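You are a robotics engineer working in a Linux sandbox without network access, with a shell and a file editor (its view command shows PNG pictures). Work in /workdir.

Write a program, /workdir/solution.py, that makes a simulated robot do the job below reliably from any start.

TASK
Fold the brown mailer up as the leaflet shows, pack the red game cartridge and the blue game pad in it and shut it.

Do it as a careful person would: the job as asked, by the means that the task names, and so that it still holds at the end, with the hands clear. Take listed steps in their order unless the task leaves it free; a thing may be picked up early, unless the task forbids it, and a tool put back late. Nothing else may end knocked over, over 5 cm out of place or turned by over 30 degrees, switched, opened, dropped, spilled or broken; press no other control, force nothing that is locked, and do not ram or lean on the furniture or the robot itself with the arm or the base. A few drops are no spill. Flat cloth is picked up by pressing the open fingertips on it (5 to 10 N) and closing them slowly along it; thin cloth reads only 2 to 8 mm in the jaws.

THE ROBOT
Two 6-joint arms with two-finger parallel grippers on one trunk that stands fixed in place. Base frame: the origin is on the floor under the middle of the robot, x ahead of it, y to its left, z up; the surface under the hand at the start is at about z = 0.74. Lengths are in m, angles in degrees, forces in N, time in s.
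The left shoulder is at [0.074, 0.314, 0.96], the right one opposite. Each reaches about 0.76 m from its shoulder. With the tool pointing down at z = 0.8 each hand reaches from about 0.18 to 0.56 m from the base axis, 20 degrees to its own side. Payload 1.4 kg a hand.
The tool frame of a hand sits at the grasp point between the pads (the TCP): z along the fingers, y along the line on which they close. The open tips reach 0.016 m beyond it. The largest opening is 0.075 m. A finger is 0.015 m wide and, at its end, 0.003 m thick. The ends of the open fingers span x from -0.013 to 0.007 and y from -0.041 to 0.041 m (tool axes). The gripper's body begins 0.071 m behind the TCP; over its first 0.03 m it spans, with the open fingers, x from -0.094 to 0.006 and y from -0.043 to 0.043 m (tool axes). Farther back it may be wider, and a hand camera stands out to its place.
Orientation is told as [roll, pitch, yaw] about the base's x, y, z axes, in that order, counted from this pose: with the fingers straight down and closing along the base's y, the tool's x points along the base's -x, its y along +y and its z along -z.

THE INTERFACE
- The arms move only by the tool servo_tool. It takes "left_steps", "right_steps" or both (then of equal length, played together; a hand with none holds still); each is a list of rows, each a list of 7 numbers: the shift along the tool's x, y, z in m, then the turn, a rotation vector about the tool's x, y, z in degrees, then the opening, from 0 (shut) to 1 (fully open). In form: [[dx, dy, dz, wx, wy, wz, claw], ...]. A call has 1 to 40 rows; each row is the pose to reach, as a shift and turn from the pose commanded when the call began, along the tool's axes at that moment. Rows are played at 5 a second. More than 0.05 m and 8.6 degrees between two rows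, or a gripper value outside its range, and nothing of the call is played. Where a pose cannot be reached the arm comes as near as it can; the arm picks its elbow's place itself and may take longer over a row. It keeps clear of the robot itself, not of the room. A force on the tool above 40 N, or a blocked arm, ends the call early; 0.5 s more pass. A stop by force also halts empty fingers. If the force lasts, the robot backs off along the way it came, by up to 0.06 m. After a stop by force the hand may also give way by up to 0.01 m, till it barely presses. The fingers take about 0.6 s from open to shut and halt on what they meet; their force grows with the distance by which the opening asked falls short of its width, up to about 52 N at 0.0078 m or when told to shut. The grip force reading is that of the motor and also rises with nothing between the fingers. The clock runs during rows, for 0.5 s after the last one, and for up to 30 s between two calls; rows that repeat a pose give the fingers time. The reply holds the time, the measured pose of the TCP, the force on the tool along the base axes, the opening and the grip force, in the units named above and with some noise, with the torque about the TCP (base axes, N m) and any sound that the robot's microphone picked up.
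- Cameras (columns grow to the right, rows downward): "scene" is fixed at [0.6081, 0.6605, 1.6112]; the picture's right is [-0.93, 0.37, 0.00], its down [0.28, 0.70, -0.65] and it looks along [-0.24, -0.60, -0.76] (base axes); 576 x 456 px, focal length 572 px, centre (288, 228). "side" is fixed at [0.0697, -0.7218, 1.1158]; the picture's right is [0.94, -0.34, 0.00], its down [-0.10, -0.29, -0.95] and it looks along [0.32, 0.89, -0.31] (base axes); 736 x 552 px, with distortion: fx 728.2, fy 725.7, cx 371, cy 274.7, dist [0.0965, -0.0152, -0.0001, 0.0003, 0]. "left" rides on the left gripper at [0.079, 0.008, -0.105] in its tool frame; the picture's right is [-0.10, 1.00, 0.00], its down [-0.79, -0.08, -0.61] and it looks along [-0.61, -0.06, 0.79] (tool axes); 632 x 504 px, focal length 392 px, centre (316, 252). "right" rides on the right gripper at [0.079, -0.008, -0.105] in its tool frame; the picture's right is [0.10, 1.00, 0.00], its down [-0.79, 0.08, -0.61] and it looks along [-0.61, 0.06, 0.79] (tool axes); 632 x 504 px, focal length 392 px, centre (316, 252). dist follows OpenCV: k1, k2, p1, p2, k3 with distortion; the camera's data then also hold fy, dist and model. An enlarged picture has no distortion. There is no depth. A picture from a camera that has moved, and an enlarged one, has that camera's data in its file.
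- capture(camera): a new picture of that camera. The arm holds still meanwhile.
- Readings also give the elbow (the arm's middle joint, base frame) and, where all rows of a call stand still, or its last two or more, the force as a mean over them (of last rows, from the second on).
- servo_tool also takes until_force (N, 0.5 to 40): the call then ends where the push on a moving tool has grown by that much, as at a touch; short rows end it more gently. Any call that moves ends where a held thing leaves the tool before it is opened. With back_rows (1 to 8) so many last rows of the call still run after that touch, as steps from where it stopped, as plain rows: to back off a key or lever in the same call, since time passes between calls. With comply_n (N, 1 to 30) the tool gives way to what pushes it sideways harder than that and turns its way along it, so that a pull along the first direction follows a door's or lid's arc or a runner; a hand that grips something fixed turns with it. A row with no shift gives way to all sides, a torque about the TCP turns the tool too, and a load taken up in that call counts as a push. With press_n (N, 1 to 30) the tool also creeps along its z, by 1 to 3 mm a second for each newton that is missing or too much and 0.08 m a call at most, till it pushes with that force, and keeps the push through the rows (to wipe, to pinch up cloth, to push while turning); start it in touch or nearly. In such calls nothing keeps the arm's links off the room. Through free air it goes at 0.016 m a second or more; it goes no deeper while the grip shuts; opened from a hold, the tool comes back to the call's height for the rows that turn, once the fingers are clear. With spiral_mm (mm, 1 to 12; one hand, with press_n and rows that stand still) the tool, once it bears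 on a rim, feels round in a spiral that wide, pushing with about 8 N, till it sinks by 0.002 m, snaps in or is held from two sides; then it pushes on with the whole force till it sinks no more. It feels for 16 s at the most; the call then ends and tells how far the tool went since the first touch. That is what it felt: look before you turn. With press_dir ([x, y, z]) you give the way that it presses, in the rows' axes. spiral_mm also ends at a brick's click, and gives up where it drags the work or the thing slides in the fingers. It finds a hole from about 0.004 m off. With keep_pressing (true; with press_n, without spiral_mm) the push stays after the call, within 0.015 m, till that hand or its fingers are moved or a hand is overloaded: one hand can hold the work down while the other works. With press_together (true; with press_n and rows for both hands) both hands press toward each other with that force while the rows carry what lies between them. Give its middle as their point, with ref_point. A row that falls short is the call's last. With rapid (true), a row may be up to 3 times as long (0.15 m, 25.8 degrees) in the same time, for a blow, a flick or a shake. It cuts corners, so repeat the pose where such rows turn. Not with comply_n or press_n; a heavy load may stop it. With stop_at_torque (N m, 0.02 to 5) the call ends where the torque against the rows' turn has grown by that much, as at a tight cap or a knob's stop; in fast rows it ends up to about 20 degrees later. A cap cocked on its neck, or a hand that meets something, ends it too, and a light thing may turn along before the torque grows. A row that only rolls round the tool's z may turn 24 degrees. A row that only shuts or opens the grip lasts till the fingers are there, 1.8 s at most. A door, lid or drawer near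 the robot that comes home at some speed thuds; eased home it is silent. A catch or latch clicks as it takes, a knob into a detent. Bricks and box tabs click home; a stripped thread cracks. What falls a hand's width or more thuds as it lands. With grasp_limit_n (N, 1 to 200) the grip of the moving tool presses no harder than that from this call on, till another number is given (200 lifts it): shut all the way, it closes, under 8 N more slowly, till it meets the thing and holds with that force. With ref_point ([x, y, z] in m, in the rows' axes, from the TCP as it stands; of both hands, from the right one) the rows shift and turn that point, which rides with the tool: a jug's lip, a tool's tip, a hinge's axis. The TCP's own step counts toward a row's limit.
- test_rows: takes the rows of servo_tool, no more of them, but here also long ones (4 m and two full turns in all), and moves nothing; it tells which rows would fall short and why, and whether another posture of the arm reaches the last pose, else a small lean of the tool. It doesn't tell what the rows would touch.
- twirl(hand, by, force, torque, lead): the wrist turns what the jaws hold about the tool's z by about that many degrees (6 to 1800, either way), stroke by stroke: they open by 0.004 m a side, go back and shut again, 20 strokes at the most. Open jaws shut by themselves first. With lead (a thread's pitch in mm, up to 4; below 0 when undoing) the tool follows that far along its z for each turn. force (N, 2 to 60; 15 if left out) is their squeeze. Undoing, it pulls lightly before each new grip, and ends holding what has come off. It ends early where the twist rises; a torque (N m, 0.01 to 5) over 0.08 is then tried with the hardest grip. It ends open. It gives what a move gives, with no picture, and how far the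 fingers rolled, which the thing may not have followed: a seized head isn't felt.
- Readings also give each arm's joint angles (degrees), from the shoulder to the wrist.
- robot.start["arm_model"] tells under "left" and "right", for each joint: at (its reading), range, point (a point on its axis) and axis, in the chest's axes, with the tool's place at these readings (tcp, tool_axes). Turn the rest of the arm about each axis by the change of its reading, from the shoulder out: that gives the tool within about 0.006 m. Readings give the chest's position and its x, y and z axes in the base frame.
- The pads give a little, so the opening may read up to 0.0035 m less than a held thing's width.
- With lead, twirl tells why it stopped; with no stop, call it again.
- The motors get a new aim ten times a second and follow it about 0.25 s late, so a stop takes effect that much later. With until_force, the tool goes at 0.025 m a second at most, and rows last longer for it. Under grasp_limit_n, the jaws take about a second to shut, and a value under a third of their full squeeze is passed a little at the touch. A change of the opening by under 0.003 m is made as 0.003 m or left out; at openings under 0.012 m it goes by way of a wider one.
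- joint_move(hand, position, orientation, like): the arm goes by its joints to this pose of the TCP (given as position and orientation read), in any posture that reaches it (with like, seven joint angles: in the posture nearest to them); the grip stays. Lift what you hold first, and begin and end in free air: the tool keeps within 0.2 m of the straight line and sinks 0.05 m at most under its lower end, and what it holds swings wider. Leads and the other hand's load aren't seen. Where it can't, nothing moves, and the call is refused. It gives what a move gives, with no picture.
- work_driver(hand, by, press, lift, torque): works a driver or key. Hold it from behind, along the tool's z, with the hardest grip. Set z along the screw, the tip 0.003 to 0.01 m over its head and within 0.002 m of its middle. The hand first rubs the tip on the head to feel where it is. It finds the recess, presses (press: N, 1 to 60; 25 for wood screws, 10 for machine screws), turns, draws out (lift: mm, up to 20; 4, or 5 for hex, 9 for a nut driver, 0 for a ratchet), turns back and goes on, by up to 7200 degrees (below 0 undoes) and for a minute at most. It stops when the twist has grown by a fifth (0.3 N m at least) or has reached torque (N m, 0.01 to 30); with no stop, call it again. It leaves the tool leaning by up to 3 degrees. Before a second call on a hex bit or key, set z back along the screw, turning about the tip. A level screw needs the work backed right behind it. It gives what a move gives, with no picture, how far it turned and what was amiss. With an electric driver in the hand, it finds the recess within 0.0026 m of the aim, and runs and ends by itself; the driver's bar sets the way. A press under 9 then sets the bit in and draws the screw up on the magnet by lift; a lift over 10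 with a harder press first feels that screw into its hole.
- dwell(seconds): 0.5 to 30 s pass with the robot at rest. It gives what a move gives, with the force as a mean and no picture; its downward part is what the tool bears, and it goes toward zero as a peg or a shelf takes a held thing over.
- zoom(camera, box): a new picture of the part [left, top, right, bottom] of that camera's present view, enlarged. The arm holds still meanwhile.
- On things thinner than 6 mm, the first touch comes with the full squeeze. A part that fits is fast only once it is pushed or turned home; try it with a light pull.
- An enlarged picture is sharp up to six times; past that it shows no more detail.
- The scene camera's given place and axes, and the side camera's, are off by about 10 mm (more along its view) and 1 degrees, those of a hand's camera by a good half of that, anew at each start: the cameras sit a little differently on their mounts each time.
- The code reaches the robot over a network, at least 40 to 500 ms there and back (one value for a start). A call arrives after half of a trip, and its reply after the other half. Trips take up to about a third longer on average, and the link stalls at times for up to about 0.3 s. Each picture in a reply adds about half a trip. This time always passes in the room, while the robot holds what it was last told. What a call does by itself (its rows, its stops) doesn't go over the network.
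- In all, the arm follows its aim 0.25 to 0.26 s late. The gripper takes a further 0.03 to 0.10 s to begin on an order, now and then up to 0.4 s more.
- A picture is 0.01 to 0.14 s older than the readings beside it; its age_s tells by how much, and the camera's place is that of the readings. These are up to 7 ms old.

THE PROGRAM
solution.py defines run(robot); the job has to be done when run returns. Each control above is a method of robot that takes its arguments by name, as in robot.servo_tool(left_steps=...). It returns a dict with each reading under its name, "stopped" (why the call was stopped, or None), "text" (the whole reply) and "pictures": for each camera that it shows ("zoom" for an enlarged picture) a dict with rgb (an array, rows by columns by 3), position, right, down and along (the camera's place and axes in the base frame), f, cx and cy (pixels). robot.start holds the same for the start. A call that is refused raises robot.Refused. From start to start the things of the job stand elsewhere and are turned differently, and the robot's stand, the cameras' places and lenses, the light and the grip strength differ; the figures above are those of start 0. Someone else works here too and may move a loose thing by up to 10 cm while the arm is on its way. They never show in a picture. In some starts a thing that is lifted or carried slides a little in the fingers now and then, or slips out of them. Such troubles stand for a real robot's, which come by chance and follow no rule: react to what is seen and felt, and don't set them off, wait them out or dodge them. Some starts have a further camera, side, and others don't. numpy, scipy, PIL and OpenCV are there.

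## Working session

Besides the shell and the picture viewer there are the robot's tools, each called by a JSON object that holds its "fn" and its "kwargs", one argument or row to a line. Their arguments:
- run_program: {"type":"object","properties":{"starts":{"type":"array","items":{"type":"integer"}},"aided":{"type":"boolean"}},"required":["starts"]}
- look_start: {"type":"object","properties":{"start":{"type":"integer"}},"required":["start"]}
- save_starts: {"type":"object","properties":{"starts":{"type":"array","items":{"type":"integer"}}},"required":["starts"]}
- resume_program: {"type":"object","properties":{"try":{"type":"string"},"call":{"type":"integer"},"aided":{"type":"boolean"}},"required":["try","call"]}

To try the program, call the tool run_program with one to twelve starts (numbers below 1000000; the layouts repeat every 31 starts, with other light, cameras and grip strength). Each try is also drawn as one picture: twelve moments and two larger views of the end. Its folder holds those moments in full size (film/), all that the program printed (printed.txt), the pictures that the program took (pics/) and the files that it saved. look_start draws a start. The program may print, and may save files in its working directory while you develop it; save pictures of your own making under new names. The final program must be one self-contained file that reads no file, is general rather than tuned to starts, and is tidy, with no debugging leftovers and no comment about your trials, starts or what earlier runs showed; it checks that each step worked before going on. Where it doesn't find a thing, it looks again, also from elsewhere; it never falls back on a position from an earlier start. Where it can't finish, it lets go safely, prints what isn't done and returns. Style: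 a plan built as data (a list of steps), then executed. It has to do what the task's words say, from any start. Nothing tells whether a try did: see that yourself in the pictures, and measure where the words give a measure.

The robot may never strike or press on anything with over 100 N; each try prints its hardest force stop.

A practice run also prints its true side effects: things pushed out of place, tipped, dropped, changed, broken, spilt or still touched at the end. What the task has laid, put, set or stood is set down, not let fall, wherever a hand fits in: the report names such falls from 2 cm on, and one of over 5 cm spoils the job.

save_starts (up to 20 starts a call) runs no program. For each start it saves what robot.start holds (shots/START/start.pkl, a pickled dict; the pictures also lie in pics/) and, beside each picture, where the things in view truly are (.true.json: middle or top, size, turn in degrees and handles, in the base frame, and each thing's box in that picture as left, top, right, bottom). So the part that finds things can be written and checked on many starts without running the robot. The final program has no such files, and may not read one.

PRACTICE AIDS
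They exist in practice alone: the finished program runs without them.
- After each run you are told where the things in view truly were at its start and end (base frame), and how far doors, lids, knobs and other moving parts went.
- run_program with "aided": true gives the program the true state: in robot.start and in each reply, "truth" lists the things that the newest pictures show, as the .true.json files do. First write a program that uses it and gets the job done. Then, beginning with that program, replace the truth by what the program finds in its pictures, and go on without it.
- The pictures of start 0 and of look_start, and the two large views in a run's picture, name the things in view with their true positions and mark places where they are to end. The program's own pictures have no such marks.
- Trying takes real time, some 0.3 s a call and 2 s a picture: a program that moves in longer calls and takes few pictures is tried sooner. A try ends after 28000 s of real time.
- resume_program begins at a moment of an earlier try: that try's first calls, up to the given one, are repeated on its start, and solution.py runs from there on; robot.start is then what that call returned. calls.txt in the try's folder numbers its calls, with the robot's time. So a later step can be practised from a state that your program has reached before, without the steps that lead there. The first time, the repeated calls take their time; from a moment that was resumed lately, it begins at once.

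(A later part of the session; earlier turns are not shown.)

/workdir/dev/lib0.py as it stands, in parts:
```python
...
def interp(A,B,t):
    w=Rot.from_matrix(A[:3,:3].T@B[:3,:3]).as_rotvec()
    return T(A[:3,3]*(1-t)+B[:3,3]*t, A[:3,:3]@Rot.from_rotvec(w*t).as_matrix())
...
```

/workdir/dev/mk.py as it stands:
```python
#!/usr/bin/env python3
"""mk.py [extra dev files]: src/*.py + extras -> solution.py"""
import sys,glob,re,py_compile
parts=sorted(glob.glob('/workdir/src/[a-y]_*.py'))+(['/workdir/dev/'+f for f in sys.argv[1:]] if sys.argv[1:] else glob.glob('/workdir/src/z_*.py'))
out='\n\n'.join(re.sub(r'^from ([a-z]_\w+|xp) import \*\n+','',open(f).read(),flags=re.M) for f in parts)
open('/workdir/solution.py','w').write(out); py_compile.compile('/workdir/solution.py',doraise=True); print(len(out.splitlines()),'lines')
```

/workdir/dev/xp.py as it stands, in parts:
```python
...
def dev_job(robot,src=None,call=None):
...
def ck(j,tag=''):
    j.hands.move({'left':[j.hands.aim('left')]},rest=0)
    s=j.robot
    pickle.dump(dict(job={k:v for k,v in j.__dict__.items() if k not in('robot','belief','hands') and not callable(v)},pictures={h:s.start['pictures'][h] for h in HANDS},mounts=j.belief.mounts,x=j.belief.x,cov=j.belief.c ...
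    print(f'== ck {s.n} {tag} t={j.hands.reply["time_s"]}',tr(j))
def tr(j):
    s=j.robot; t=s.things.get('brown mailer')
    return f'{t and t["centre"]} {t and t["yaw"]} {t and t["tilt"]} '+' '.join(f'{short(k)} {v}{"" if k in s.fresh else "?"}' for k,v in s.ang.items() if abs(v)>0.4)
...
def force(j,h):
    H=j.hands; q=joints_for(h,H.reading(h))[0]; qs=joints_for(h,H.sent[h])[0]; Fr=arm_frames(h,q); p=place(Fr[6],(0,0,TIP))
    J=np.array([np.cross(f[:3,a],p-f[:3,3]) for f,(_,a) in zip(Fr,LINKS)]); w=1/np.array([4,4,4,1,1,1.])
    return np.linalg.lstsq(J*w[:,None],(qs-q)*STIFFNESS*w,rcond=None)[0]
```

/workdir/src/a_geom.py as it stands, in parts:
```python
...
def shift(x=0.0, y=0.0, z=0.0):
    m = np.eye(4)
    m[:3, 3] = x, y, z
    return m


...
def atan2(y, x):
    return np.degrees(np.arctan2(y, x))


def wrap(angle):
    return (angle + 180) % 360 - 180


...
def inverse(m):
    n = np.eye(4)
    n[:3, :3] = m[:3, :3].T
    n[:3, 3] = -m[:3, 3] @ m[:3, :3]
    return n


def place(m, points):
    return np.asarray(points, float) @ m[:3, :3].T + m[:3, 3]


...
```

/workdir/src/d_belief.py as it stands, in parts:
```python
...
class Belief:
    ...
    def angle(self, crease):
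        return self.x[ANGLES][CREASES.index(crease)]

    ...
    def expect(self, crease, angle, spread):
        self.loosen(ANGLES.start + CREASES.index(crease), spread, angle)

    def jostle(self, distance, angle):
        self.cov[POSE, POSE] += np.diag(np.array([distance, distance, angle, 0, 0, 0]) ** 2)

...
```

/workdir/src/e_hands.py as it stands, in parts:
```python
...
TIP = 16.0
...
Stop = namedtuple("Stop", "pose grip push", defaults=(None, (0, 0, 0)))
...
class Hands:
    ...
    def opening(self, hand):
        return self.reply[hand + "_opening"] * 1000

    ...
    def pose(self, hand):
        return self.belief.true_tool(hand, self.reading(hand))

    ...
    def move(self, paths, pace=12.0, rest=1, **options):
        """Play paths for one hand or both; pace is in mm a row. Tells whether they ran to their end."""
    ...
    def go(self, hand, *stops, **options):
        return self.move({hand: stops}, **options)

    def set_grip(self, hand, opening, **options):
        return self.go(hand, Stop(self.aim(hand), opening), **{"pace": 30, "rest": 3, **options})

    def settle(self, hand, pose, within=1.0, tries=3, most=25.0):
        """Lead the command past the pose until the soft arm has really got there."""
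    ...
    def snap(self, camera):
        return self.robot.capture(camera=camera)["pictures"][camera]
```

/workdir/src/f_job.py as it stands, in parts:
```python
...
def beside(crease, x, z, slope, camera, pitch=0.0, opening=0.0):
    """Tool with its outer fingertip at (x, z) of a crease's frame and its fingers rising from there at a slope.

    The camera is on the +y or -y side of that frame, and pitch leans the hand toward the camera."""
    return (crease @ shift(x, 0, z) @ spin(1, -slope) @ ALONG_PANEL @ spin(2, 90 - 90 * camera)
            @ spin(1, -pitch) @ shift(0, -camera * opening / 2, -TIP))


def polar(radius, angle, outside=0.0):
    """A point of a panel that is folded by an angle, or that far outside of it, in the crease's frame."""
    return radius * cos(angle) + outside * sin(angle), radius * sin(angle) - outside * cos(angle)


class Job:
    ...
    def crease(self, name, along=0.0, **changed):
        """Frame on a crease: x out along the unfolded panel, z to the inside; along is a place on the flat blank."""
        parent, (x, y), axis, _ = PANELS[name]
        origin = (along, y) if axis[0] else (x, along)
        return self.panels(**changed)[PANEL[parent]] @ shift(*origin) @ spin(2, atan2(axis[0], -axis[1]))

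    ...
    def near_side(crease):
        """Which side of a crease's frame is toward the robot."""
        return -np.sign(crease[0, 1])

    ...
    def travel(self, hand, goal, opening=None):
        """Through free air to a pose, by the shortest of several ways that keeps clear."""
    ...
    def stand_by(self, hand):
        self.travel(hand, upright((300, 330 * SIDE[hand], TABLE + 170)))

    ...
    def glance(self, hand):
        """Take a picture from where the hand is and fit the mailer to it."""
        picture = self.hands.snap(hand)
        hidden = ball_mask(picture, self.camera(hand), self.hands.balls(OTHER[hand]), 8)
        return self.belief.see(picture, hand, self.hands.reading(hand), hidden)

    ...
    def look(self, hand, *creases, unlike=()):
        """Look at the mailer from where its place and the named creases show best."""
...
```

View /workdir/pics/leaf.png

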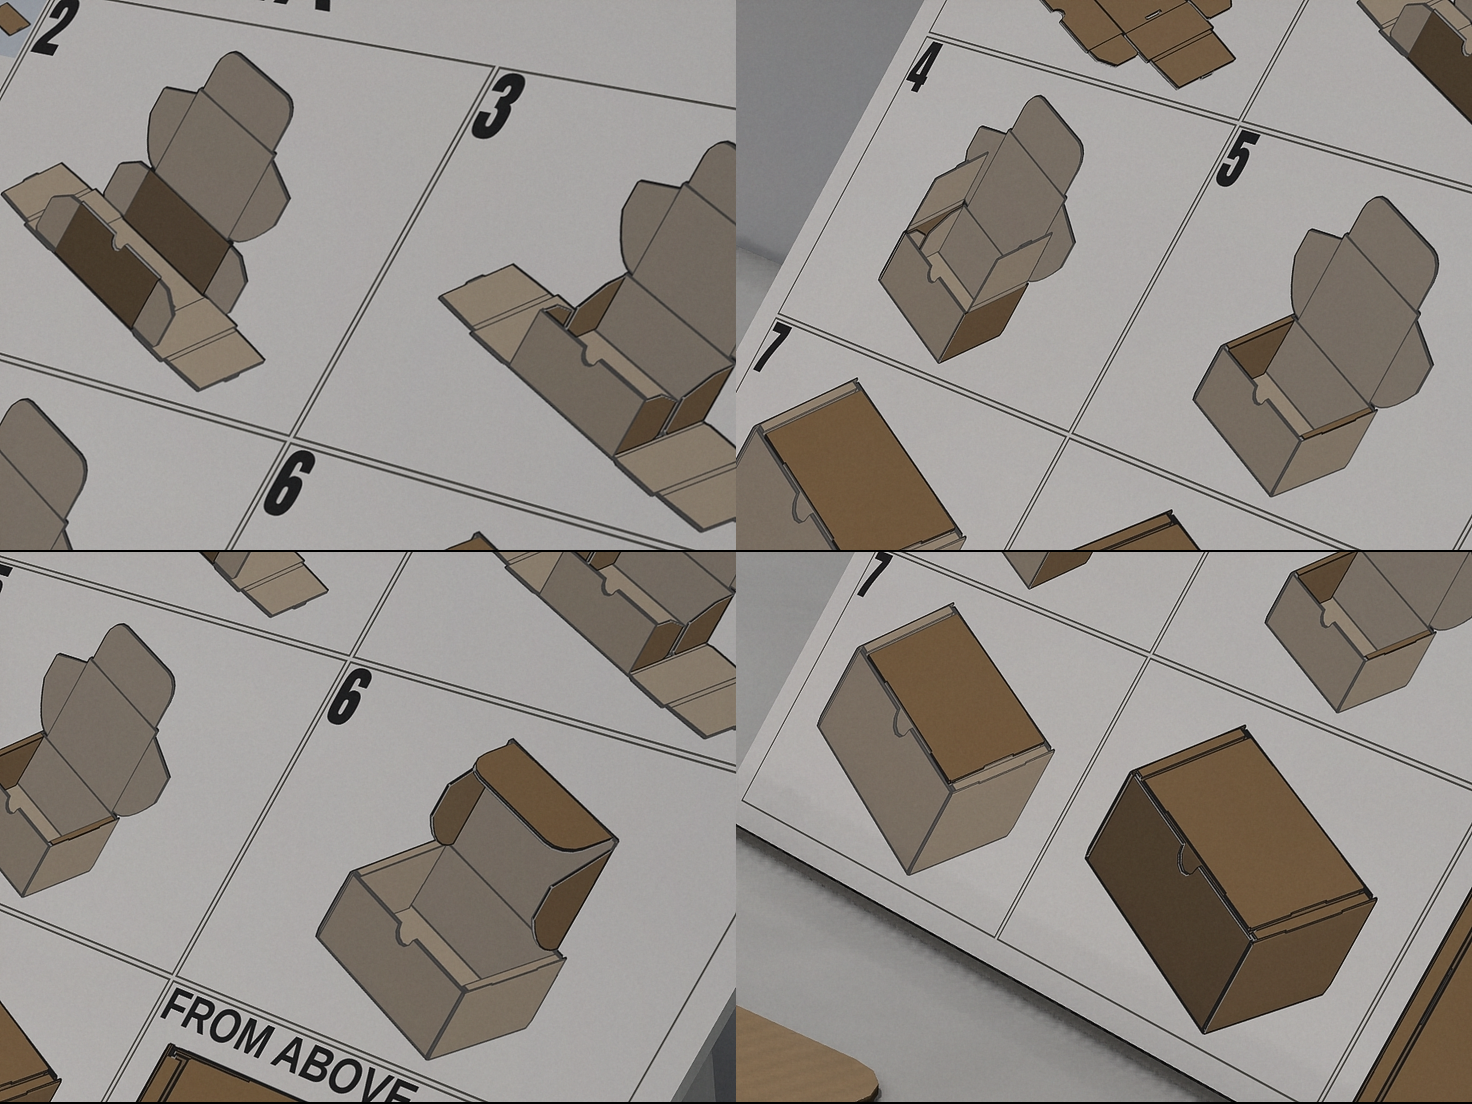

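View /workdir/runs/018_start3/film.png

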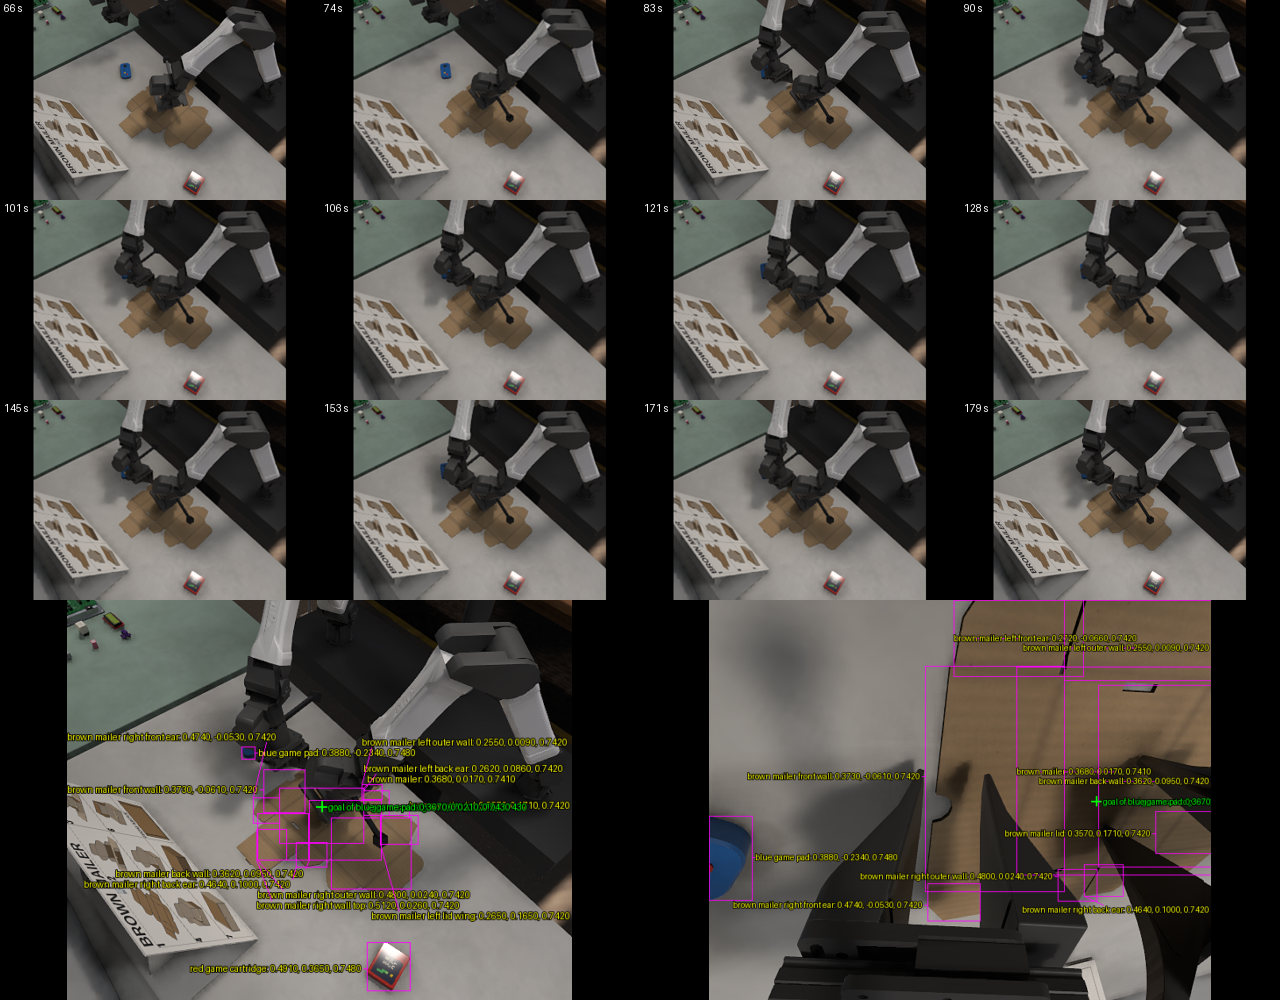

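```bash
cd /workdir; cat > dev/x5.py <<'EOF'
from xp import *
def run(robot):
    j=dev_job(robot,'016_start3',25); H=j.hands; h='right'; reach=55.5; op=30; g,gp,gf=j.holding
    K=j.crease('front',-35); c=j.near_side(K); W=lambda x,z: K[:3,:3]@(x,0,z); pt=(0,c*op/2,TIP)
    def st():
        p=place(inverse(K)@H.pose(h),pt); F=force(j,h)@K[:3,:3]
        return f'[{p[0]:.1f} {p[2]:.1f} r{np.hypot(p[0],p[2]):.1f} b{atan2(p[2],p[0]):.1f} F{F[0]:.1f},{F[2]:.1f} a={j.robot.ang["front"]}]'
    tilt,P,dn=15,11,5
    T=lambda x,z,s=90-tilt: beside(K,x,z,s,c,0,op)
    j.travel(h,T(reach+12,15),op); j.hands.snap('scene')
    H.go(h,T(reach+12,12),T(reach+8,3),Stop(T(reach+8,-1),None,W(0,-2)),Stop(T(reach,-1),None,W(-2,-dn)),pace=6)
    H.move({h:[Stop(T(reach,-1),None,W(-P,-dn))],g:[Stop(gp,None,W(P*0.7,-gf))]},pace=6); print(st())
    arc=lambda a: Stop(T(*polar(reach,a,1)),None,W(*polar(-np.interp(a,(25,55),(P,3)),a,-min(.25*a,3.5))))
    for seg in ((1,4,7,10,13,16),(20,25,30),(35,40,45),(50,55,60)):
        H.go(h,*map(arc,seg),pace=4,rest=0); print(seg[-1],st())
    H.move({h:[T(*polar(reach+2,45,1)),T(*polar(reach+15,40,1))],g:[Stop(gp,None,W(0,-gf))]},pace=8); print('off',st(),tr(j))
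    H.move({g:[gp,shift(z=30)@gp]}); j.stand_by(g); print(tr(j))
    j.belief.expect('front',42,6); j.belief.jostle(2,1)
    j.glance(h); j.look(h,'front'); ck(j,'pried')
    K=j.crease('front',-35); a0=j.belief.angle('front'); r=38
    G=lambda a,r=r: beside(K,*polar(r,a),a,c); pt=(0,0,TIP)
    j.travel(h,G(a0,75),24); H.settle(h,G(a0,75)); H.go(h,G(a0),pace=8); print('in',st())
    H.set_grip(h,0); print('shut',st(),H.opening(h),H.reply[h+'_gripper_force'],tr(j))
    def slope():
        z=(inverse(K)@H.pose(h))[:3,2]; return round(atan2(-z[2],-z[0]),1)
    for seg in ((55,65,75),(85,95),(105,),(95,88)):
        H.go(h,*[Stop(G(a),None,W(0,-3)) for a in seg],pace=8); print(seg[-1],'slope',slope(),st(),tr(j))
    H.go(h,G(88),Stop(G(88),24),G(88,80)); print('free',tr(j))
    j.belief.expect('front',88,4); j.belief.jostle(4,2)
    j.glance(h); j.look(h,'front'); ck(j,'front up')
EOF
dev/mk.py xp.py x5.py
```

```text
880 lines
```

{"fn": "resume_program", "kwargs": {
  "try": "016_start3",
  "call": 25,
  "aided": true
}}

```text
start 3: the program ran to its end; ended at 144 s after 27 calls; force stops 0; side effects: none; picture: runs/019_start3/film.png
truly, at the start (base frame, m): brown mailer middle [0.354, 0.161, 0.741], turned 25.0 degrees; red game cartridge middle [0.491, 0.365, 0.748], turned 108.0 degrees; brown mailer inside top [0.352, 0.164, 0.743], turned 25.0 degrees; blue game pad middle [0.388, -0.234, 0.748], turned -28.0 degrees; brown mailer left front ear middle [0.294, 0.049, 0.741], turned to -0.0 degrees (shut 90.0, open 0.0); brown mailer left inner wall middle [0.194, 0.086, 0.741], turned to -0.0 degrees (shut 90.0, open 0.0); brown mailer left wall top middle [0.223, 0.1, 0.741], turned to -0.0 degrees (shut 90.0, open 0.0);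 brown mailer left outer wall middle [0.252, 0.113, 0.741], turned to -0.0 degrees (shut 90.0, open 0.0); brown mailer front wall middle [0.387, 0.09, 0.741], turned to 0.0 degrees (shut 90.0, open 0.0); brown mailer back wall middle [0.321, 0.231, 0.741], turned to -0.0 degrees (shut 90.0, open 0.0); brown mailer lid middle [0.289, 0.301, 0.741], turned to -0.0 degrees (shut 90.0, open 0.0); brown mailer left lid wing middle [0.205, 0.262, 0.741], turned to 0.0 degrees (shut 90.0, open 0.0); brown mailer left back ear middle [0.23, 0.187, 0.741], turned to 0.0 degrees (shut 90.0, open 0.0); brown mailer right lid wing middle [0.374, 0.34, 0.741], turned to 0.0 degrees (shut 90.0, open 0.0); brown mailer right back ear middle [0.414, 0.273, 0.741], turned to 0.0 degrees (shut 90.0, open 0.0); brown mailer tuck flap middle [0.259, 0.367, 0.741], turned to -0.0 degrees (shut 90.0, open 0.0)
truly, at the end (base frame, m): brown mailer middle [0.369, 0.014, 0.742], turned 6.0 degrees; red game cartridge middle [0.491, 0.365, 0.748], turned 108.0 degrees; brown mailer inside top [0.368, 0.018, 0.743], turned 6.0 degrees; blue game pad middle [0.388, -0.234, 0.748], turned -28.0 degrees; brown mailer front wall middle [0.376, -0.064, 0.742], turned to 1.6 degrees (shut 90.0, open 0.0); brown mailer left front ear middle [0.276, -0.072, 0.742], turned to 0.1 degrees (shut 90.0, open 0.0); brown mailer left outer wall middle [0.257, 0.003, 0.742], turned to 0.0 degrees (shut 90.0, open 0.0); brown mailer left wall top middle [0.225, -0.001, 0.742], turned to -0.0 degrees (shut 90.0, open 0.0); brown mailer back wall middle [0.361, 0.092, 0.741], turned to 0.0 degrees (shut 90.0, open 0.0); brown mailer right front ear middle [0.477, -0.052, 0.742], turned to 0.0 degrees (shut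 90.0, open 0.0); brown mailer left back ear middle [0.26, 0.08, 0.742], turned to 0.5 degrees (shut 90.0, open 0.0); brown mailer right outer wall middle [0.481, 0.025, 0.742], turned to 0.0 degrees (shut 90.0, open 0.0); brown mailer left inner wall middle [0.193, -0.004, 0.742], turned to -0.0 degrees (shut 90.0, open 0.0); brown mailer tuck flap middle [0.346, 0.24, 0.742], turned to -0.0 degrees (shut 90.0, open 0.0); brown mailer right back ear middle [0.462, 0.1, 0.742], turned to 0.3 degrees (shut 90.0, open 0.0); brown mailer right wall top middle [0.513, 0.028, 0.742], turned to -0.0 degrees (shut 90.0, open 0.0)
truly, parts that move: brown mailer left front ear turns from 90 (shut) to 0 (open) degrees: -0 at the start, -0 to 0.2 on the way, 0.1 at the end; brown mailer left inner wall turns from 90 (shut) to 0 (open) degrees: -0 at the start, -0 to -0 on the way, -0 at the end; brown mailer left wall top turns from 90 (shut) to 0 (open) degrees: -0 at the start, -0 to -0 on the way, -0 at the end; brown mailer left outer wall turns from 90 (shut) to 0 (open) degrees: -0 at the start, -0 to -0 on the way, 0 at the end; brown mailer front wall turns from 90 (shut) to 0 (open) degrees: 0 at the start, 0 to 11.7 on the way, 1.6 at the end; brown mailer back wall turns from 90 (shut) to 0 (open) degrees: -0 at the start, -0 to 0.1 on the way, 0 at the end; brown mailer lid turns from 90 (shut) to 0 (open) degrees: -0 at the start, -0 to -0 on the way, 0 at the end; brown mailer left lid wing turns from 90 (shut) to 0 (open) degrees: 0 at the start, 0 to 0.5 on the way, 0.5 at the end
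[53.2 -1.5 r53.2 b-1.6 F-10.4,-4.2 a=-0.0]
16 [51.3 10.6 r52.4 b11.6 F-10.3,2.7 a=11.7]
30 [7.8 31.0 r31.9 b75.9 F-0.6,2.4 a=1.6]
45 [10.0 41.1 r42.3 b76.3 F0.7,1.5 a=1.6]
60 [8.0 49.0 r49.7 b80.7 F0.4,1.2 a=1.6]
off [53.6 42.7 r68.5 b38.5 F0.4,1.1 a=1.6] [0.368, 0.014, 0.741] 6.0 0 fro 1.6 Lwin 0.5 Lbacear 0.5
[0.369, 0.014, 0.742] 6.0 0 fro 1.6 Lwin 0.5? Lbacear 0.5
  see#37 right q 0.65 pose [368.4  16.2   6.7] d [ 1.8 -0.3  0.1] fro 42>29.6~1.1(1.6)
  see#39 right q 0.83 pose [368.8  16.6   6.6] d [ 0.5  0.4 -0. ] fro 30>27.1~0.4(1.6)
== ck 40 pried t=115.6 [0.369, 0.014, 0.742] 6.0 0 fro 1.6 Lwin 0.5? Lbacear 0.5?
in [34.2 19.3 r39.3 b29.4 F-0.4,-0.5 a=1.6]
shut [34.8 19.0 r39.6 b28.6 F-1.4,-0.7 a=1.6] 0.0 41.2 [0.369, 0.014, 0.742] 6.0 0 fro 1.6 Lwin 0.5? Lbacear 0.5
75 slope 76.2 [14.6 30.7 r34.0 b64.6 F-0.1,-0.5 a=1.6] [0.369, 0.014, 0.742] 6.0 0 fro 1.6 Lwin 0.5? Lbacear 0.5
95 slope 95.2 [-1.3 31.8 r31.8 b92.3 F-0.1,-0.4 a=1.6] [0.369, 0.014, 0.742] 6.0 0 fro 1.6 Lwin 0.5? Lbacear 0.5
105 slope 104.2 [-11.1 29.9 r31.9 b110.3 F0.2,-0.3 a=1.6] [0.369, 0.014, 0.742] 6.0 0 fro 1.6 Lwin 0.5? Lbacear 0.5
88 slope 88.9 [3.5 29.1 r29.3 b83.1 F0.1,0.9 a=1.6] [0.369, 0.014, 0.742] 6.0 0 fro 1.6 Lwin 0.5? Lbacear 0.5
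free [0.369, 0.014, 0.742] 6.0 0 fro 1.6 Lwin 0.5? Lbacear 0.5
  see#49 right q 0.68 pose [369.8  16.8   6.3] d [ 0.9  0.2 -0.3] fro 88>85.3~0.6(1.6)
  see#51 right q 0.62 pose [369.   17.    6.3] d [-0.8  0.2  0. ] fro 85>85.3~0.5(1.6)
== ck 52 front up t=144.2 [0.369, 0.014, 0.742] 6.0 0 fro 1.6 Lwin 0.5? Lbacear 0.5
```

```bash
cd /workdir; python3 - <<'EOF'
s=open('dev/x5.py').read()
old=s[s.index("    H.go(h,T(reach+12,12)"):s.index("    for seg in ((1,4")]
new='''    arc=lambda a: Stop(T(*polar(reach,a,1)),None,W(*polar(-np.interp(a,(25,55),(P,3)),a,-min(.25*a,3.5))))
    seat=[Stop(T(reach+6,-1),None,W(0,-2)),Stop(T(reach,-1),None,W(-2,-dn)),Stop(T(reach,-1),None,W(-P,-dn))]
    H.move({h:[T(reach+12,12),T(reach+8,3),*seat],g:[Stop(gp,None,W(P*0.5,-gf))]},pace=6); print(st())
    H.go(h,*map(arc,(1,4,7)),pace=4,rest=0); print(st())
    H.go(h,T(reach+6,4),*seat,pace=6); print(st())
'''
s=s.replace(old,new)
s=s.replace("j.belief.expect('front',42,6)","assert j.robot.ang['front']>20\n    j.belief.expect('front',42,6)")
open('dev/x5.py','w').write(s)
EOF
dev/mk.py xp.py x5.py
```

```text
883 lines
```

{"fn": "resume_program", "kwargs": {
  "try": "016_start3",
  "call": 25,
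  "aided": true
}}

```text
start 3: the program crashed; ended at 114 s after 12 calls; force stops 0; side effects: none; picture: runs/020_start3/film.png
truly, at the start (base frame, m): brown mailer middle [0.354, 0.161, 0.741], turned 25.0 degrees; red game cartridge middle [0.491, 0.365, 0.748], turned 108.0 degrees; brown mailer inside top [0.352, 0.164, 0.743], turned 25.0 degrees; blue game pad middle [0.388, -0.234, 0.748], turned -28.0 degrees; brown mailer left front ear middle [0.294, 0.049, 0.741], turned to -0.0 degrees (shut 90.0, open 0.0); brown mailer left inner wall middle [0.194, 0.086, 0.741], turned to -0.0 degrees (shut 90.0, open 0.0); brown mailer left wall top middle [0.223, 0.1, 0.741], turned to -0.0 degrees (shut 90.0, open 0.0); brown mailer left outer wall middle [0.252, 0.113, 0.741], turned to -0.0 degrees (shut 90.0, open 0.0); brown mailer front wall middle [0.387, 0.09, 0.741], turned to 0.0 degrees (shut 90.0, open 0.0); brown mailer back wall middle [0.321, 0.231, 0.741], turned to -0.0 degrees (shut 90.0, open 0.0); brown mailer lid middle [0.289, 0.301, 0.741], turned to -0.0 degrees (shut 90.0, open 0.0); brown mailer left lid wing middle [0.205, 0.262, 0.741], turned to 0.0 degrees (shut 90.0, open 0.0); brown mailer left back ear middle [0.23, 0.187, 0.741], turned to 0.0 degrees (shut 90.0, open 0.0); brown mailer right lid wing middle [0.374, 0.34, 0.741], turned to 0.0 degrees (shut 90.0, open 0.0); brown mailer right back ear middle [0.414, 0.273, 0.741], turned to 0.0 degrees (shut 90.0, open 0.0); brown mailer tuck flap middle [0.259, 0.367, 0.741], turned to -0.0 degrees (shut 90.0, open 0.0)
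truly, at the end (base frame, m): brown mailer middle [0.368, 0.015, 0.742], turned 5.0 degrees; red game cartridge middle [0.491, 0.365, 0.748], turned 108.0 degrees; brown mailer inside top [0.368, 0.019, 0.743], turned 5.0 degrees; blue game pad middle [0.388, -0.234, 0.748], turned -28.0 degrees; brown mailer front wall middle [0.375, -0.062, 0.743], turned to 3.9 degrees (shut 90.0, open 0.0); brown mailer left front ear middle [0.274, -0.069, 0.743], turned to 0.1 degrees (shut 90.0, open 0.0); brown mailer left outer wall middle [0.256, 0.006, 0.742], turned to 0.0 degrees (shut 90.0, open 0.0); brown mailer right front ear middle [0.475, -0.053, 0.743], turned to 0.0 degrees (shut 90.0, open 0.0); brown mailer left wall top middle [0.224, 0.004, 0.742], turned to -0.0 degrees (shut 90.0, open 0.0); brown mailer left inner wall middle [0.193, 0.001, 0.742], turned to -0.0 degrees (shut 90.0, open 0.0); brown mailer right outer wall middle [0.48, 0.025, 0.742], turned to 0.3 degrees (shut 90.0, open 0.0); brown mailer back wall middle [0.362, 0.093, 0.742], turned to 0.0 degrees (shut 90.0, open 0.0); brown mailer left back ear middle [0.261, 0.083, 0.742], turned to 0.5 degrees (shut 90.0, open 0.0); brown mailer tuck flap middle [0.35, 0.242, 0.742], turned to -0.0 degrees (shut 90.0, open 0.0); brown mailer right wall top middle [0.513, 0.027, 0.742], turned to -0.0 degrees (shut 90.0, open 0.0); brown mailer right back ear middle [0.463, 0.1, 0.742], turned to 0.4 degrees (shut 90.0, open 0.0)
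truly, parts that move: brown mailer left front ear turns from 90 (shut) to 0 (open) degrees: -0 at the start, -0 to 0.2 on the way, 0.1 at the end; brown mailer left inner wall turns from 90 (shut) to 0 (open) degrees: -0 at the start, -0 to -0 on the way, -0 at the end; brown mailer left wall top turns from 90 (shut) to 0 (open) degrees: -0 at the start, -0 to -0 on the way, -0 at the end; brown mailer left outer wall turns from 90 (shut) to 0 (open) degrees: -0 at the start, -0 to -0 on the way, 0 at the end; brown mailer front wall turns from 90 (shut) to 0 (open) degrees: 0 at the start, 0 to 19 on the way, 3.9 at the end; brown mailer back wall turns from 90 (shut) to 0 (open) degrees: -0 at the start, -0 to 0.1 on the way, 0 at the end; brown mailer lid turns from 90 (shut) to 0 (open) degrees: -0 at the start, -0 to -0 on the way, -0 at the end; brown mailer left lid wing turns from 90 (shut) to 0 (open) degrees: 0 at the start, 0 to 0.5 on the way, 0.5 at the end
[52.3 -1.3 r52.3 b-1.5 F-10.3,-4.4 a=-0.0]
[51.1 3.2 r51.2 b3.5 F-9.7,2.3 a=4.0]
[51.6 -1.6 r51.7 b-1.8 F-10.0,-4.0 a=0.3]
16 [49.7 10.1 r50.7 b11.5 F-9.7,3.2 a=11.7]
30 [48.1 17.4 r51.1 b19.8 F-8.3,3.4 a=19.0]
45 [14.4 41.3 r43.8 b70.8 F-0.7,0.8 a=3.9]
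60 [8.0 49.8 r50.4 b80.9 F0.2,0.8 a=3.9]
off [54.0 42.9 r68.9 b38.4 F0.4,1.0 a=3.9] [0.368, 0.016, 0.741] 5.0 0 fro 3.9 Lwin 0.5 Lbacear 0.5
[0.368, 0.015, 0.742] 5.0 0 fro 3.9 Lwin 0.5? Lbacear 0.5
Traceback (most recent call last):
  File "solution.py", line 870, in run
    assert j.robot.ang['front']>20
           ^^^^^^^^^^^^^^^^^^^^^^^
AssertionError
```

```bash
cd /workdir; python3 - <<'EOF'
s=open('dev/x5.py').read()
s=s.replace("H.go(h,T(reach+6,4),*seat,pace=6); print(st())","H.go(h,T(reach,9),T(reach+18,9),T(reach+16,2),pace=8); print(st()); H.go(h,Stop(T(reach+12,-1),None,W(0,-3)),*seat,pace=6); print(st())")
s=s.replace("map(arc,(1,4,7))","map(arc,(1,4,7,11))").replace("tilt,P,dn=15,11,5","tilt,P,dn=9,10,5")
s=s.replace("assert j.robot.ang['front']>20","if j.robot.ang['front']<20: return")
open('dev/x5.py','w').write(s)
EOF
dev/mk.py xp.py x5.py
```

```text
883 lines
```

{"fn": "resume_program", "kwargs": {
  "try": "016_start3",
  "call": 25,
  "aided": true
}}

```text
start 3: the program ran to its end; ended at 117 s after 13 calls; force stops 0; side effects: none; picture: runs/021_start3/film.png
truly, at the start (base frame, m): brown mailer middle [0.354, 0.161, 0.741], turned 25.0 degrees; red game cartridge middle [0.491, 0.365, 0.748], turned 108.0 degrees; brown mailer inside top [0.352, 0.164, 0.743], turned 25.0 degrees; blue game pad middle [0.388, -0.234, 0.748], turned -28.0 degrees; brown mailer left front ear middle [0.294, 0.049, 0.741], turned to -0.0 degrees (shut 90.0, open 0.0); brown mailer left inner wall middle [0.194, 0.086, 0.741], turned to -0.0 degrees (shut 90.0, open 0.0); brown mailer left wall top middle [0.223, 0.1, 0.741], turned to -0.0 degrees (shut 90.0, open 0.0); brown mailer left outer wall middle [0.252, 0.113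, 0.741], turned to -0.0 degrees (shut 90.0, open 0.0); brown mailer front wall middle [0.387, 0.09, 0.741], turned to 0.0 degrees (shut 90.0, open 0.0); brown mailer back wall middle [0.321, 0.231, 0.741], turned to -0.0 degrees (shut 90.0, open 0.0); brown mailer lid middle [0.289, 0.301, 0.741], turned to -0.0 degrees (shut 90.0, open 0.0); brown mailer left lid wing middle [0.205, 0.262, 0.741], turned to 0.0 degrees (shut 90.0, open 0.0); brown mailer left back ear middle [0.23, 0.187, 0.741], turned to 0.0 degrees (shut 90.0, open 0.0); brown mailer right lid wing middle [0.374, 0.34, 0.741], turned to 0.0 degrees (shut 90.0, open 0.0); brown mailer right back ear middle [0.414, 0.273, 0.741], turned to 0.0 degrees (shut 90.0, open 0.0); brown mailer tuck flap middle [0.259, 0.367, 0.741], turned to -0.0 degrees (shut 90.0, open 0.0)
truly, at the end (base frame, m): brown mailer middle [0.368, 0.015, 0.742], turned 5.0 degrees; red game cartridge middle [0.491, 0.365, 0.748], turned 108.0 degrees; brown mailer inside top [0.368, 0.018, 0.743], turned 5.0 degrees; blue game pad middle [0.388, -0.234, 0.748], turned -28.0 degrees; brown mailer front wall middle [0.376, -0.063, 0.744], turned to 5.0 degrees (shut 90.0, open 0.0); brown mailer left front ear middle [0.275, -0.071, 0.744], turned to 0.1 degrees (shut 90.0, open 0.0); brown mailer left outer wall middle [0.256, 0.004, 0.742], turned to 0.0 degrees (shut 90.0, open 0.0); brown mailer right front ear middle [0.476, -0.052, 0.744], turned to 0.0 degrees (shut 90.0, open 0.0); brown mailer left wall top middle [0.224, 0.001, 0.742], turned to -0.0 degrees (shut 90.0, open 0.0); brown mailer left inner wall middle [0.193, -0.002, 0.742], turned to -0.0 degrees (shut 90.0, open 0.0); brown mailer back wall middle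 [0.361, 0.092, 0.741], turned to 0.0 degrees (shut 90.0, open 0.0); brown mailer right outer wall middle [0.48, 0.025, 0.742], turned to 0.0 degrees (shut 90.0, open 0.0); brown mailer left back ear middle [0.261, 0.081, 0.742], turned to 0.5 degrees (shut 90.0, open 0.0); brown mailer tuck flap middle [0.347, 0.241, 0.742], turned to -0.0 degrees (shut 90.0, open 0.0); brown mailer right wall top middle [0.513, 0.028, 0.742], turned to -0.0 degrees (shut 90.0, open 0.0); brown mailer right back ear middle [0.462, 0.1, 0.742], turned to 0.3 degrees (shut 90.0, open 0.0)
truly, parts that move: brown mailer left front ear turns from 90 (shut) to 0 (open) degrees: -0 at the start, -0 to 0.2 on the way, 0.1 at the end; brown mailer left inner wall turns from 90 (shut) to 0 (open) degrees: -0 at the start, -0 to -0 on the way, -0 at the end; brown mailer left wall top turns from 90 (shut) to 0 (open) degrees: -0 at the start, -0 to -0 on the way, -0 at the end; brown mailer left outer wall turns from 90 (shut) to 0 (open) degrees: -0 at the start, -0 to -0 on the way, 0 at the end; brown mailer front wall turns from 90 (shut) to 0 (open) degrees: 0 at the start, 0 to 21.4 on the way, 5 at the end; brown mailer back wall turns from 90 (shut) to 0 (open) degrees: -0 at the start, -0 to 0.1 on the way, 0 at the end; brown mailer lid turns from 90 (shut) to 0 (open) degrees: -0 at the start, -0 to -0 on the way, 0 at the end; brown mailer left lid wing turns from 90 (shut) to 0 (open) degrees: 0 at the start, 0 to 0.5 on the way, 0.5 at the end
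[52.2 -1.8 r52.2 b-2.0 F-9.3,-4.3 a=-0.0]
[51.7 7.6 r52.2 b8.4 F-9.5,2.0 a=9.1]
[69.9 4.3 r70.0 b3.5 F-0.1,-1.1 a=-0.0]
[52.7 -2.3 r52.7 b-2.5 F-9.3,-4.0 a=-0.0]
16 [51.1 9.7 r52.0 b10.8 F-9.4,3.2 a=11.3]
30 [48.3 19.7 r52.2 b22.2 F-8.3,2.4 a=21.4]
45 [11.0 42.2 r43.6 b75.4 F-0.8,-0.0 a=5.0]
60 [5.5 49.7 r50.0 b83.6 F0.0,0.4 a=5.0]
off [54.0 42.5 r68.7 b38.2 F0.3,1.1 a=5.0] [0.368, 0.015, 0.741] 5.0 0 fro 5.0 Lwin 0.5 Lbacear 0.5
[0.368, 0.015, 0.742] 5.0 0 fro 5.0 Lwin 0.5? Lbacear 0.5
```

```bash
cd /workdir; python3 - <<'EOF'
s=open('dev/x5.py').read()
old=s[s.index("    arc=lambda"):s.index("    H.move({g:[gp,shift")]
new='''    arc=lambda a: Stop(T(*polar(reach,a,1)),None,W(*polar(-np.interp(a,(0,10,30,55),(P,15,15,4)),a,-min(.35*a,5))))
    seat=[Stop(T(reach+6,-1),None,W(0,-2)),Stop(T(reach,-1),None,W(-2,-dn)),Stop(T(reach,-1),None,W(-P,-dn))]
    for attempt in range(2):
        H.move({h:[T(reach+14,12),T(reach+12,3),*seat],g:[Stop(gp,None,W(P*0.8,-22))]},pace=6); print(st())
        H.go(h,*map(arc,(1,8,16,26,36)),pace=9,rest=0); print(st())
        H.go(h,*map(arc,(45,55,62)),pace=9,rest=0); print(st())
        H.move({h:[T(*polar(reach+2,47,1)),T(*polar(reach+15,42,1))],g:[Stop(gp,None,W(0,-gf))]},pace=10); print('off',st(),tr(j))
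        if j.robot.ang['front']>20: break
    else: return
'''
s=s.replace(old,new)
open('dev/x5.py','w').write(s)
EOF
dev/mk.py xp.py x5.py
```

```text
884 lines
```

{"fn": "resume_program", "kwargs": {
  "try": "016_start3",
  "call": 25,
  "aided": true
}}

```text
start 3: the program ran to its end; ended at 153 s after 28 calls; force stops 0; side effects: none; picture: runs/022_start3/film.png
truly, at the start (base frame, m): brown mailer middle [0.354, 0.161, 0.741], turned 25.0 degrees; red game cartridge middle [0.491, 0.365, 0.748], turned 108.0 degrees; brown mailer inside top [0.352, 0.164, 0.743], turned 25.0 degrees; blue game pad middle [0.388, -0.234, 0.748], turned -28.0 degrees; brown mailer left front ear middle [0.294, 0.049, 0.741], turned to -0.0 degrees (shut 90.0, open 0.0); brown mailer left inner wall middle [0.194, 0.086, 0.741], turned to -0.0 degrees (shut 90.0, open 0.0); brown mailer left wall top middle [0.223, 0.1, 0.741], turned to -0.0 degrees (shut 90.0, open 0.0); brown mailer left outer wall middle [0.252, 0.113, 0.741], turned to -0.0 degrees (shut 90.0, open 0.0); brown mailer front wall middle [0.387, 0.09, 0.741], turned to 0.0 degrees (shut 90.0, open 0.0); brown mailer back wall middle [0.321, 0.231, 0.741], turned to -0.0 degrees (shut 90.0, open 0.0); brown mailer lid middle [0.289, 0.301, 0.741], turned to -0.0 degrees (shut 90.0, open 0.0); brown mailer left lid wing middle [0.205, 0.262, 0.741], turned to 0.0 degrees (shut 90.0, open 0.0); brown mailer left back ear middle [0.23, 0.187, 0.741], turned to 0.0 degrees (shut 90.0, open 0.0); brown mailer right lid wing middle [0.374, 0.34, 0.741], turned to 0.0 degrees (shut 90.0, open 0.0); brown mailer right back ear middle [0.414, 0.273, 0.741], turned to 0.0 degrees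 (shut 90.0, open 0.0); brown mailer tuck flap middle [0.259, 0.367, 0.741], turned to -0.0 degrees (shut 90.0, open 0.0)
truly, at the end (base frame, m): brown mailer middle [0.365, 0.034, 0.742], turned 4.0 degrees; red game cartridge middle [0.491, 0.365, 0.748], turned 108.0 degrees; brown mailer inside top [0.364, 0.038, 0.743], turned 4.0 degrees; blue game pad middle [0.388, -0.234, 0.748], turned -28.0 degrees; brown mailer front wall middle [0.369, -0.032, 0.765], turned to 53.1 degrees (shut 90.0, open 0.0); brown mailer left front ear middle [0.268, -0.038, 0.764], turned to 0.1 degrees (shut 90.0, open 0.0); brown mailer right front ear middle [0.47, -0.024, 0.764], turned to 0.0 degrees (shut 90.0, open 0.0); brown mailer left outer wall middle [0.252, 0.026, 0.742], turned to 0.1 degrees (shut 90.0, open 0.0); brown mailer right outer wall middle [0.477, 0.043, 0.742], turned to 0.0 degrees (shut 90.0, open 0.0); brown mailer tuck flap middle [0.348, 0.261, 0.742], turned to -0.0 degrees (shut 90.0, open 0.0); brown mailer left wall top middle [0.22, 0.024, 0.742], turned to -0.0 degrees (shut 90.0, open 0.0); brown mailer right wall top middle [0.509, 0.045, 0.742], turned to -0.0 degrees (shut 90.0, open 0.0); brown mailer back wall middle [0.359, 0.112, 0.741], turned to 0.1 degrees (shut 90.0, open 0.0); brown mailer lid middle [0.353, 0.189, 0.742], turned to 0.0 degrees (shut 90.0, open 0.0); brown mailer left lid wing middle [0.261, 0.182, 0.742], turned to 0.5 degrees (shut 90.0, open 0.0); brown mailer left inner wall middle [0.189, 0.022, 0.742], turned to -0.0 degrees (shut 90.0, open 0.0)
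truly, parts that move: brown mailer left front ear turns from 90 (shut) to 0 (open) degrees: -0 at the start, -0 to 0.2 on the way, 0.1 at the end; brown mailer left inner wall turns from 90 (shut) to 0 (open) degrees: -0 at the start, -0 to -0 on the way, -0 at the end; brown mailer left wall top turns from 90 (shut) to 0 (open) degrees: -0 at the start, -0 to -0 on the way, -0 at the end; brown mailer left outer wall turns from 90 (shut) to 0 (open) degrees: -0 at the start, -0 to 0.4 on the way, 0.1 at the end; brown mailer front wall turns from 90 (shut) to 0 (open) degrees: 0 at the start, 0 to 103 on the way, 53.1 at the end; brown mailer back wall turns from 90 (shut) to 0 (open) degrees: -0 at the start, -0 to 0.1 on the way, 0.1 at the end; brown mailer lid turns from 90 (shut) to 0 (open) degrees: -0 at the start, -0 to -0 on the way, 0 at the end; brown mailer left lid wing turns from 90 (shut) to 0 (open) degrees: 0 at the start, 0 to 0.5 on the way, 0.5 at the end
[53.4 -2.0 r53.4 b-2.1 F-9.5,-4.3 a=-0.0]
[44.0 25.6 r50.9 b30.1 F-11.8,0.1 a=27.8]
[-4.0 52.0 r52.1 b94.4 F-0.4,0.5 a=8.4]
off [51.7 44.8 r68.4 b40.9 F0.4,1.0 a=8.4] [0.368, 0.015, 0.741] 5.0 0 fro 8.4 Lwin 0.5 Lbacear 0.5
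[51.4 -2.1 r51.5 b-2.4 F-9.0,-4.1 a=4.4]
[40.1 27.9 r48.8 b34.8 F-11.3,-0.9 a=36.0]
[20.1 46.5 r50.7 b66.6 F-4.6,0.5 a=65.9]
off [53.2 43.9 r69.0 b39.5 F0.2,1.3 a=31.7] [0.368, 0.015, 0.741] 5.0 0 fro 31.7 Lwin 0.5 Lbacear 0.5
[0.368, 0.015, 0.742] 5.0 0 fro 31.7 Lwin 0.5? Lbacear 0.5
  see#38 right q 0.85 pose [368.3  16.8   5.8] d [ 1.7  0.3 -0.8] fro 42>32.7~0.8(31.7)
  see#40 right q 0.96 pose [368.7  17.3   5.8] d [ 0.3  0.5 -0.1] 
== ck 41 pried t=124.1 [0.368, 0.015, 0.742] 5.0 0 fro 31.7 Lwin 0.5? Lbacear 0.5?
in [32.6 21.9 r39.3 b33.9 F-0.5,-0.7 a=31.7]
shut [32.9 21.5 r39.3 b33.1 F-0.6,-0.6 a=31.4] 2.6 53.9 [0.368, 0.015, 0.742] 5.0 0 fro 31.4 Lwin 0.5? Lbacear 0.5
75 slope 74.0 [8.7 38.0 r39.0 b77.1 F0.3,-3.4 a=73.2] [0.367, 0.017, 0.741] 5.0 0 fro 73.2 Lwin 0.5? Lbacear 0.5
95 slope 93.8 [-5.2 39.9 r40.2 b97.5 F0.5,-3.7 a=93.1] [0.367, 0.017, 0.742] 5.0 0 fro 93.1 Lwin 0.5? Lbacear 0.5
105 slope 103.7 [-12.1 39.3 r41.1 b107.2 F0.7,-3.8 a=103.0] [0.367, 0.017, 0.742] 5.0 0 fro 103.0 Lwin 0.5? Lbacear 0.5
88 slope 87.6 [0.3 40.4 r40.4 b89.5 F0.0,-4.0 a=87.1] [0.367, 0.017, 0.742] 6.0 0 fro 87.1 Lwin 0.5? Lbacear 0.5
free [0.365, 0.034, 0.742] 4.0 0 fro 53.1 Lwin 0.5? Lbacear 0.5
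  see#50 right q 0.25 pose [368.   11.    5.1] d [-0.7 -6.3 -0.6] fro 88>82.0~2.0(53.1)
  see#52 right q 0.17 pose [366.4  11.2   5.1] d [-1.6  0.2 -0. ] fro 82>82.0~1.3(53.1)
== ck 53 front up t=152.5 [0.365, 0.034, 0.742] 4.0 0 fro 53.1 Lwin 0.5 Lbacear 0.5?
```

```bash
cd /workdir; cat >> dev/xp.py <<'EOF'
def follow(j):
    """move the believed pose by as much as the true pose has moved since the last call"""
    t=j.robot.things['brown mailer']; p=np.array([t['centre'][0]*1000,t['centre'][1]*1000,t['yaw']])
    if hasattr(j,'tp'): d=p-j.tp; d[2]=wrap(d[2]); j.belief.x[:3]+=d
    j.tp=p
EOF
cat > dev/x6.py <<'EOF'
from xp import *
def run(robot):
    j=dev_job(robot,'022_start3',41); H=j.hands; h='right'; A=lambda: j.robot.ang['front']; r=40
    follow(j); j.hands.snap('scene')
    def G(a,r=r):
        K=j.crease('front',-35); return beside(K,*polar(r,a),a,j.near_side(K))
    def arc(a,b): H.go(h,*[Stop(G(x),None,(0,0,-3)) for x in np.linspace(a,b,2+int(abs(a-b)/8))],pace=14,rest=0)
    j.travel(h,G(A(),75),24); H.settle(h,G(A(),75)); H.go(h,G(A()),pace=8)
    for peak,hold,guess in ((90,0,46),(90,15,50),(90,0,50),(120,0,66),(145,0,80),(50,0,72),(30,0,60),(120,0,66)):
        H.set_grip(h,0); arc(A(),peak); p=A()
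        if hold: H.reply=j.robot.dwell(seconds=hold); p=A()
        arc(peak,guess); H.go(h,G(guess),Stop(G(guess),24),pace=20,rest=2); r1=A()
        follow(j); H.go(h,G(A())); r2=A()
        if peak==145: H.reply=j.robot.dwell(seconds=15)
        print('peak',p,'hold',hold,'rest',r1,r2,A(),j.tp)
EOF
dev/mk.py xp.py x6.py
```

```text
870 lines
```

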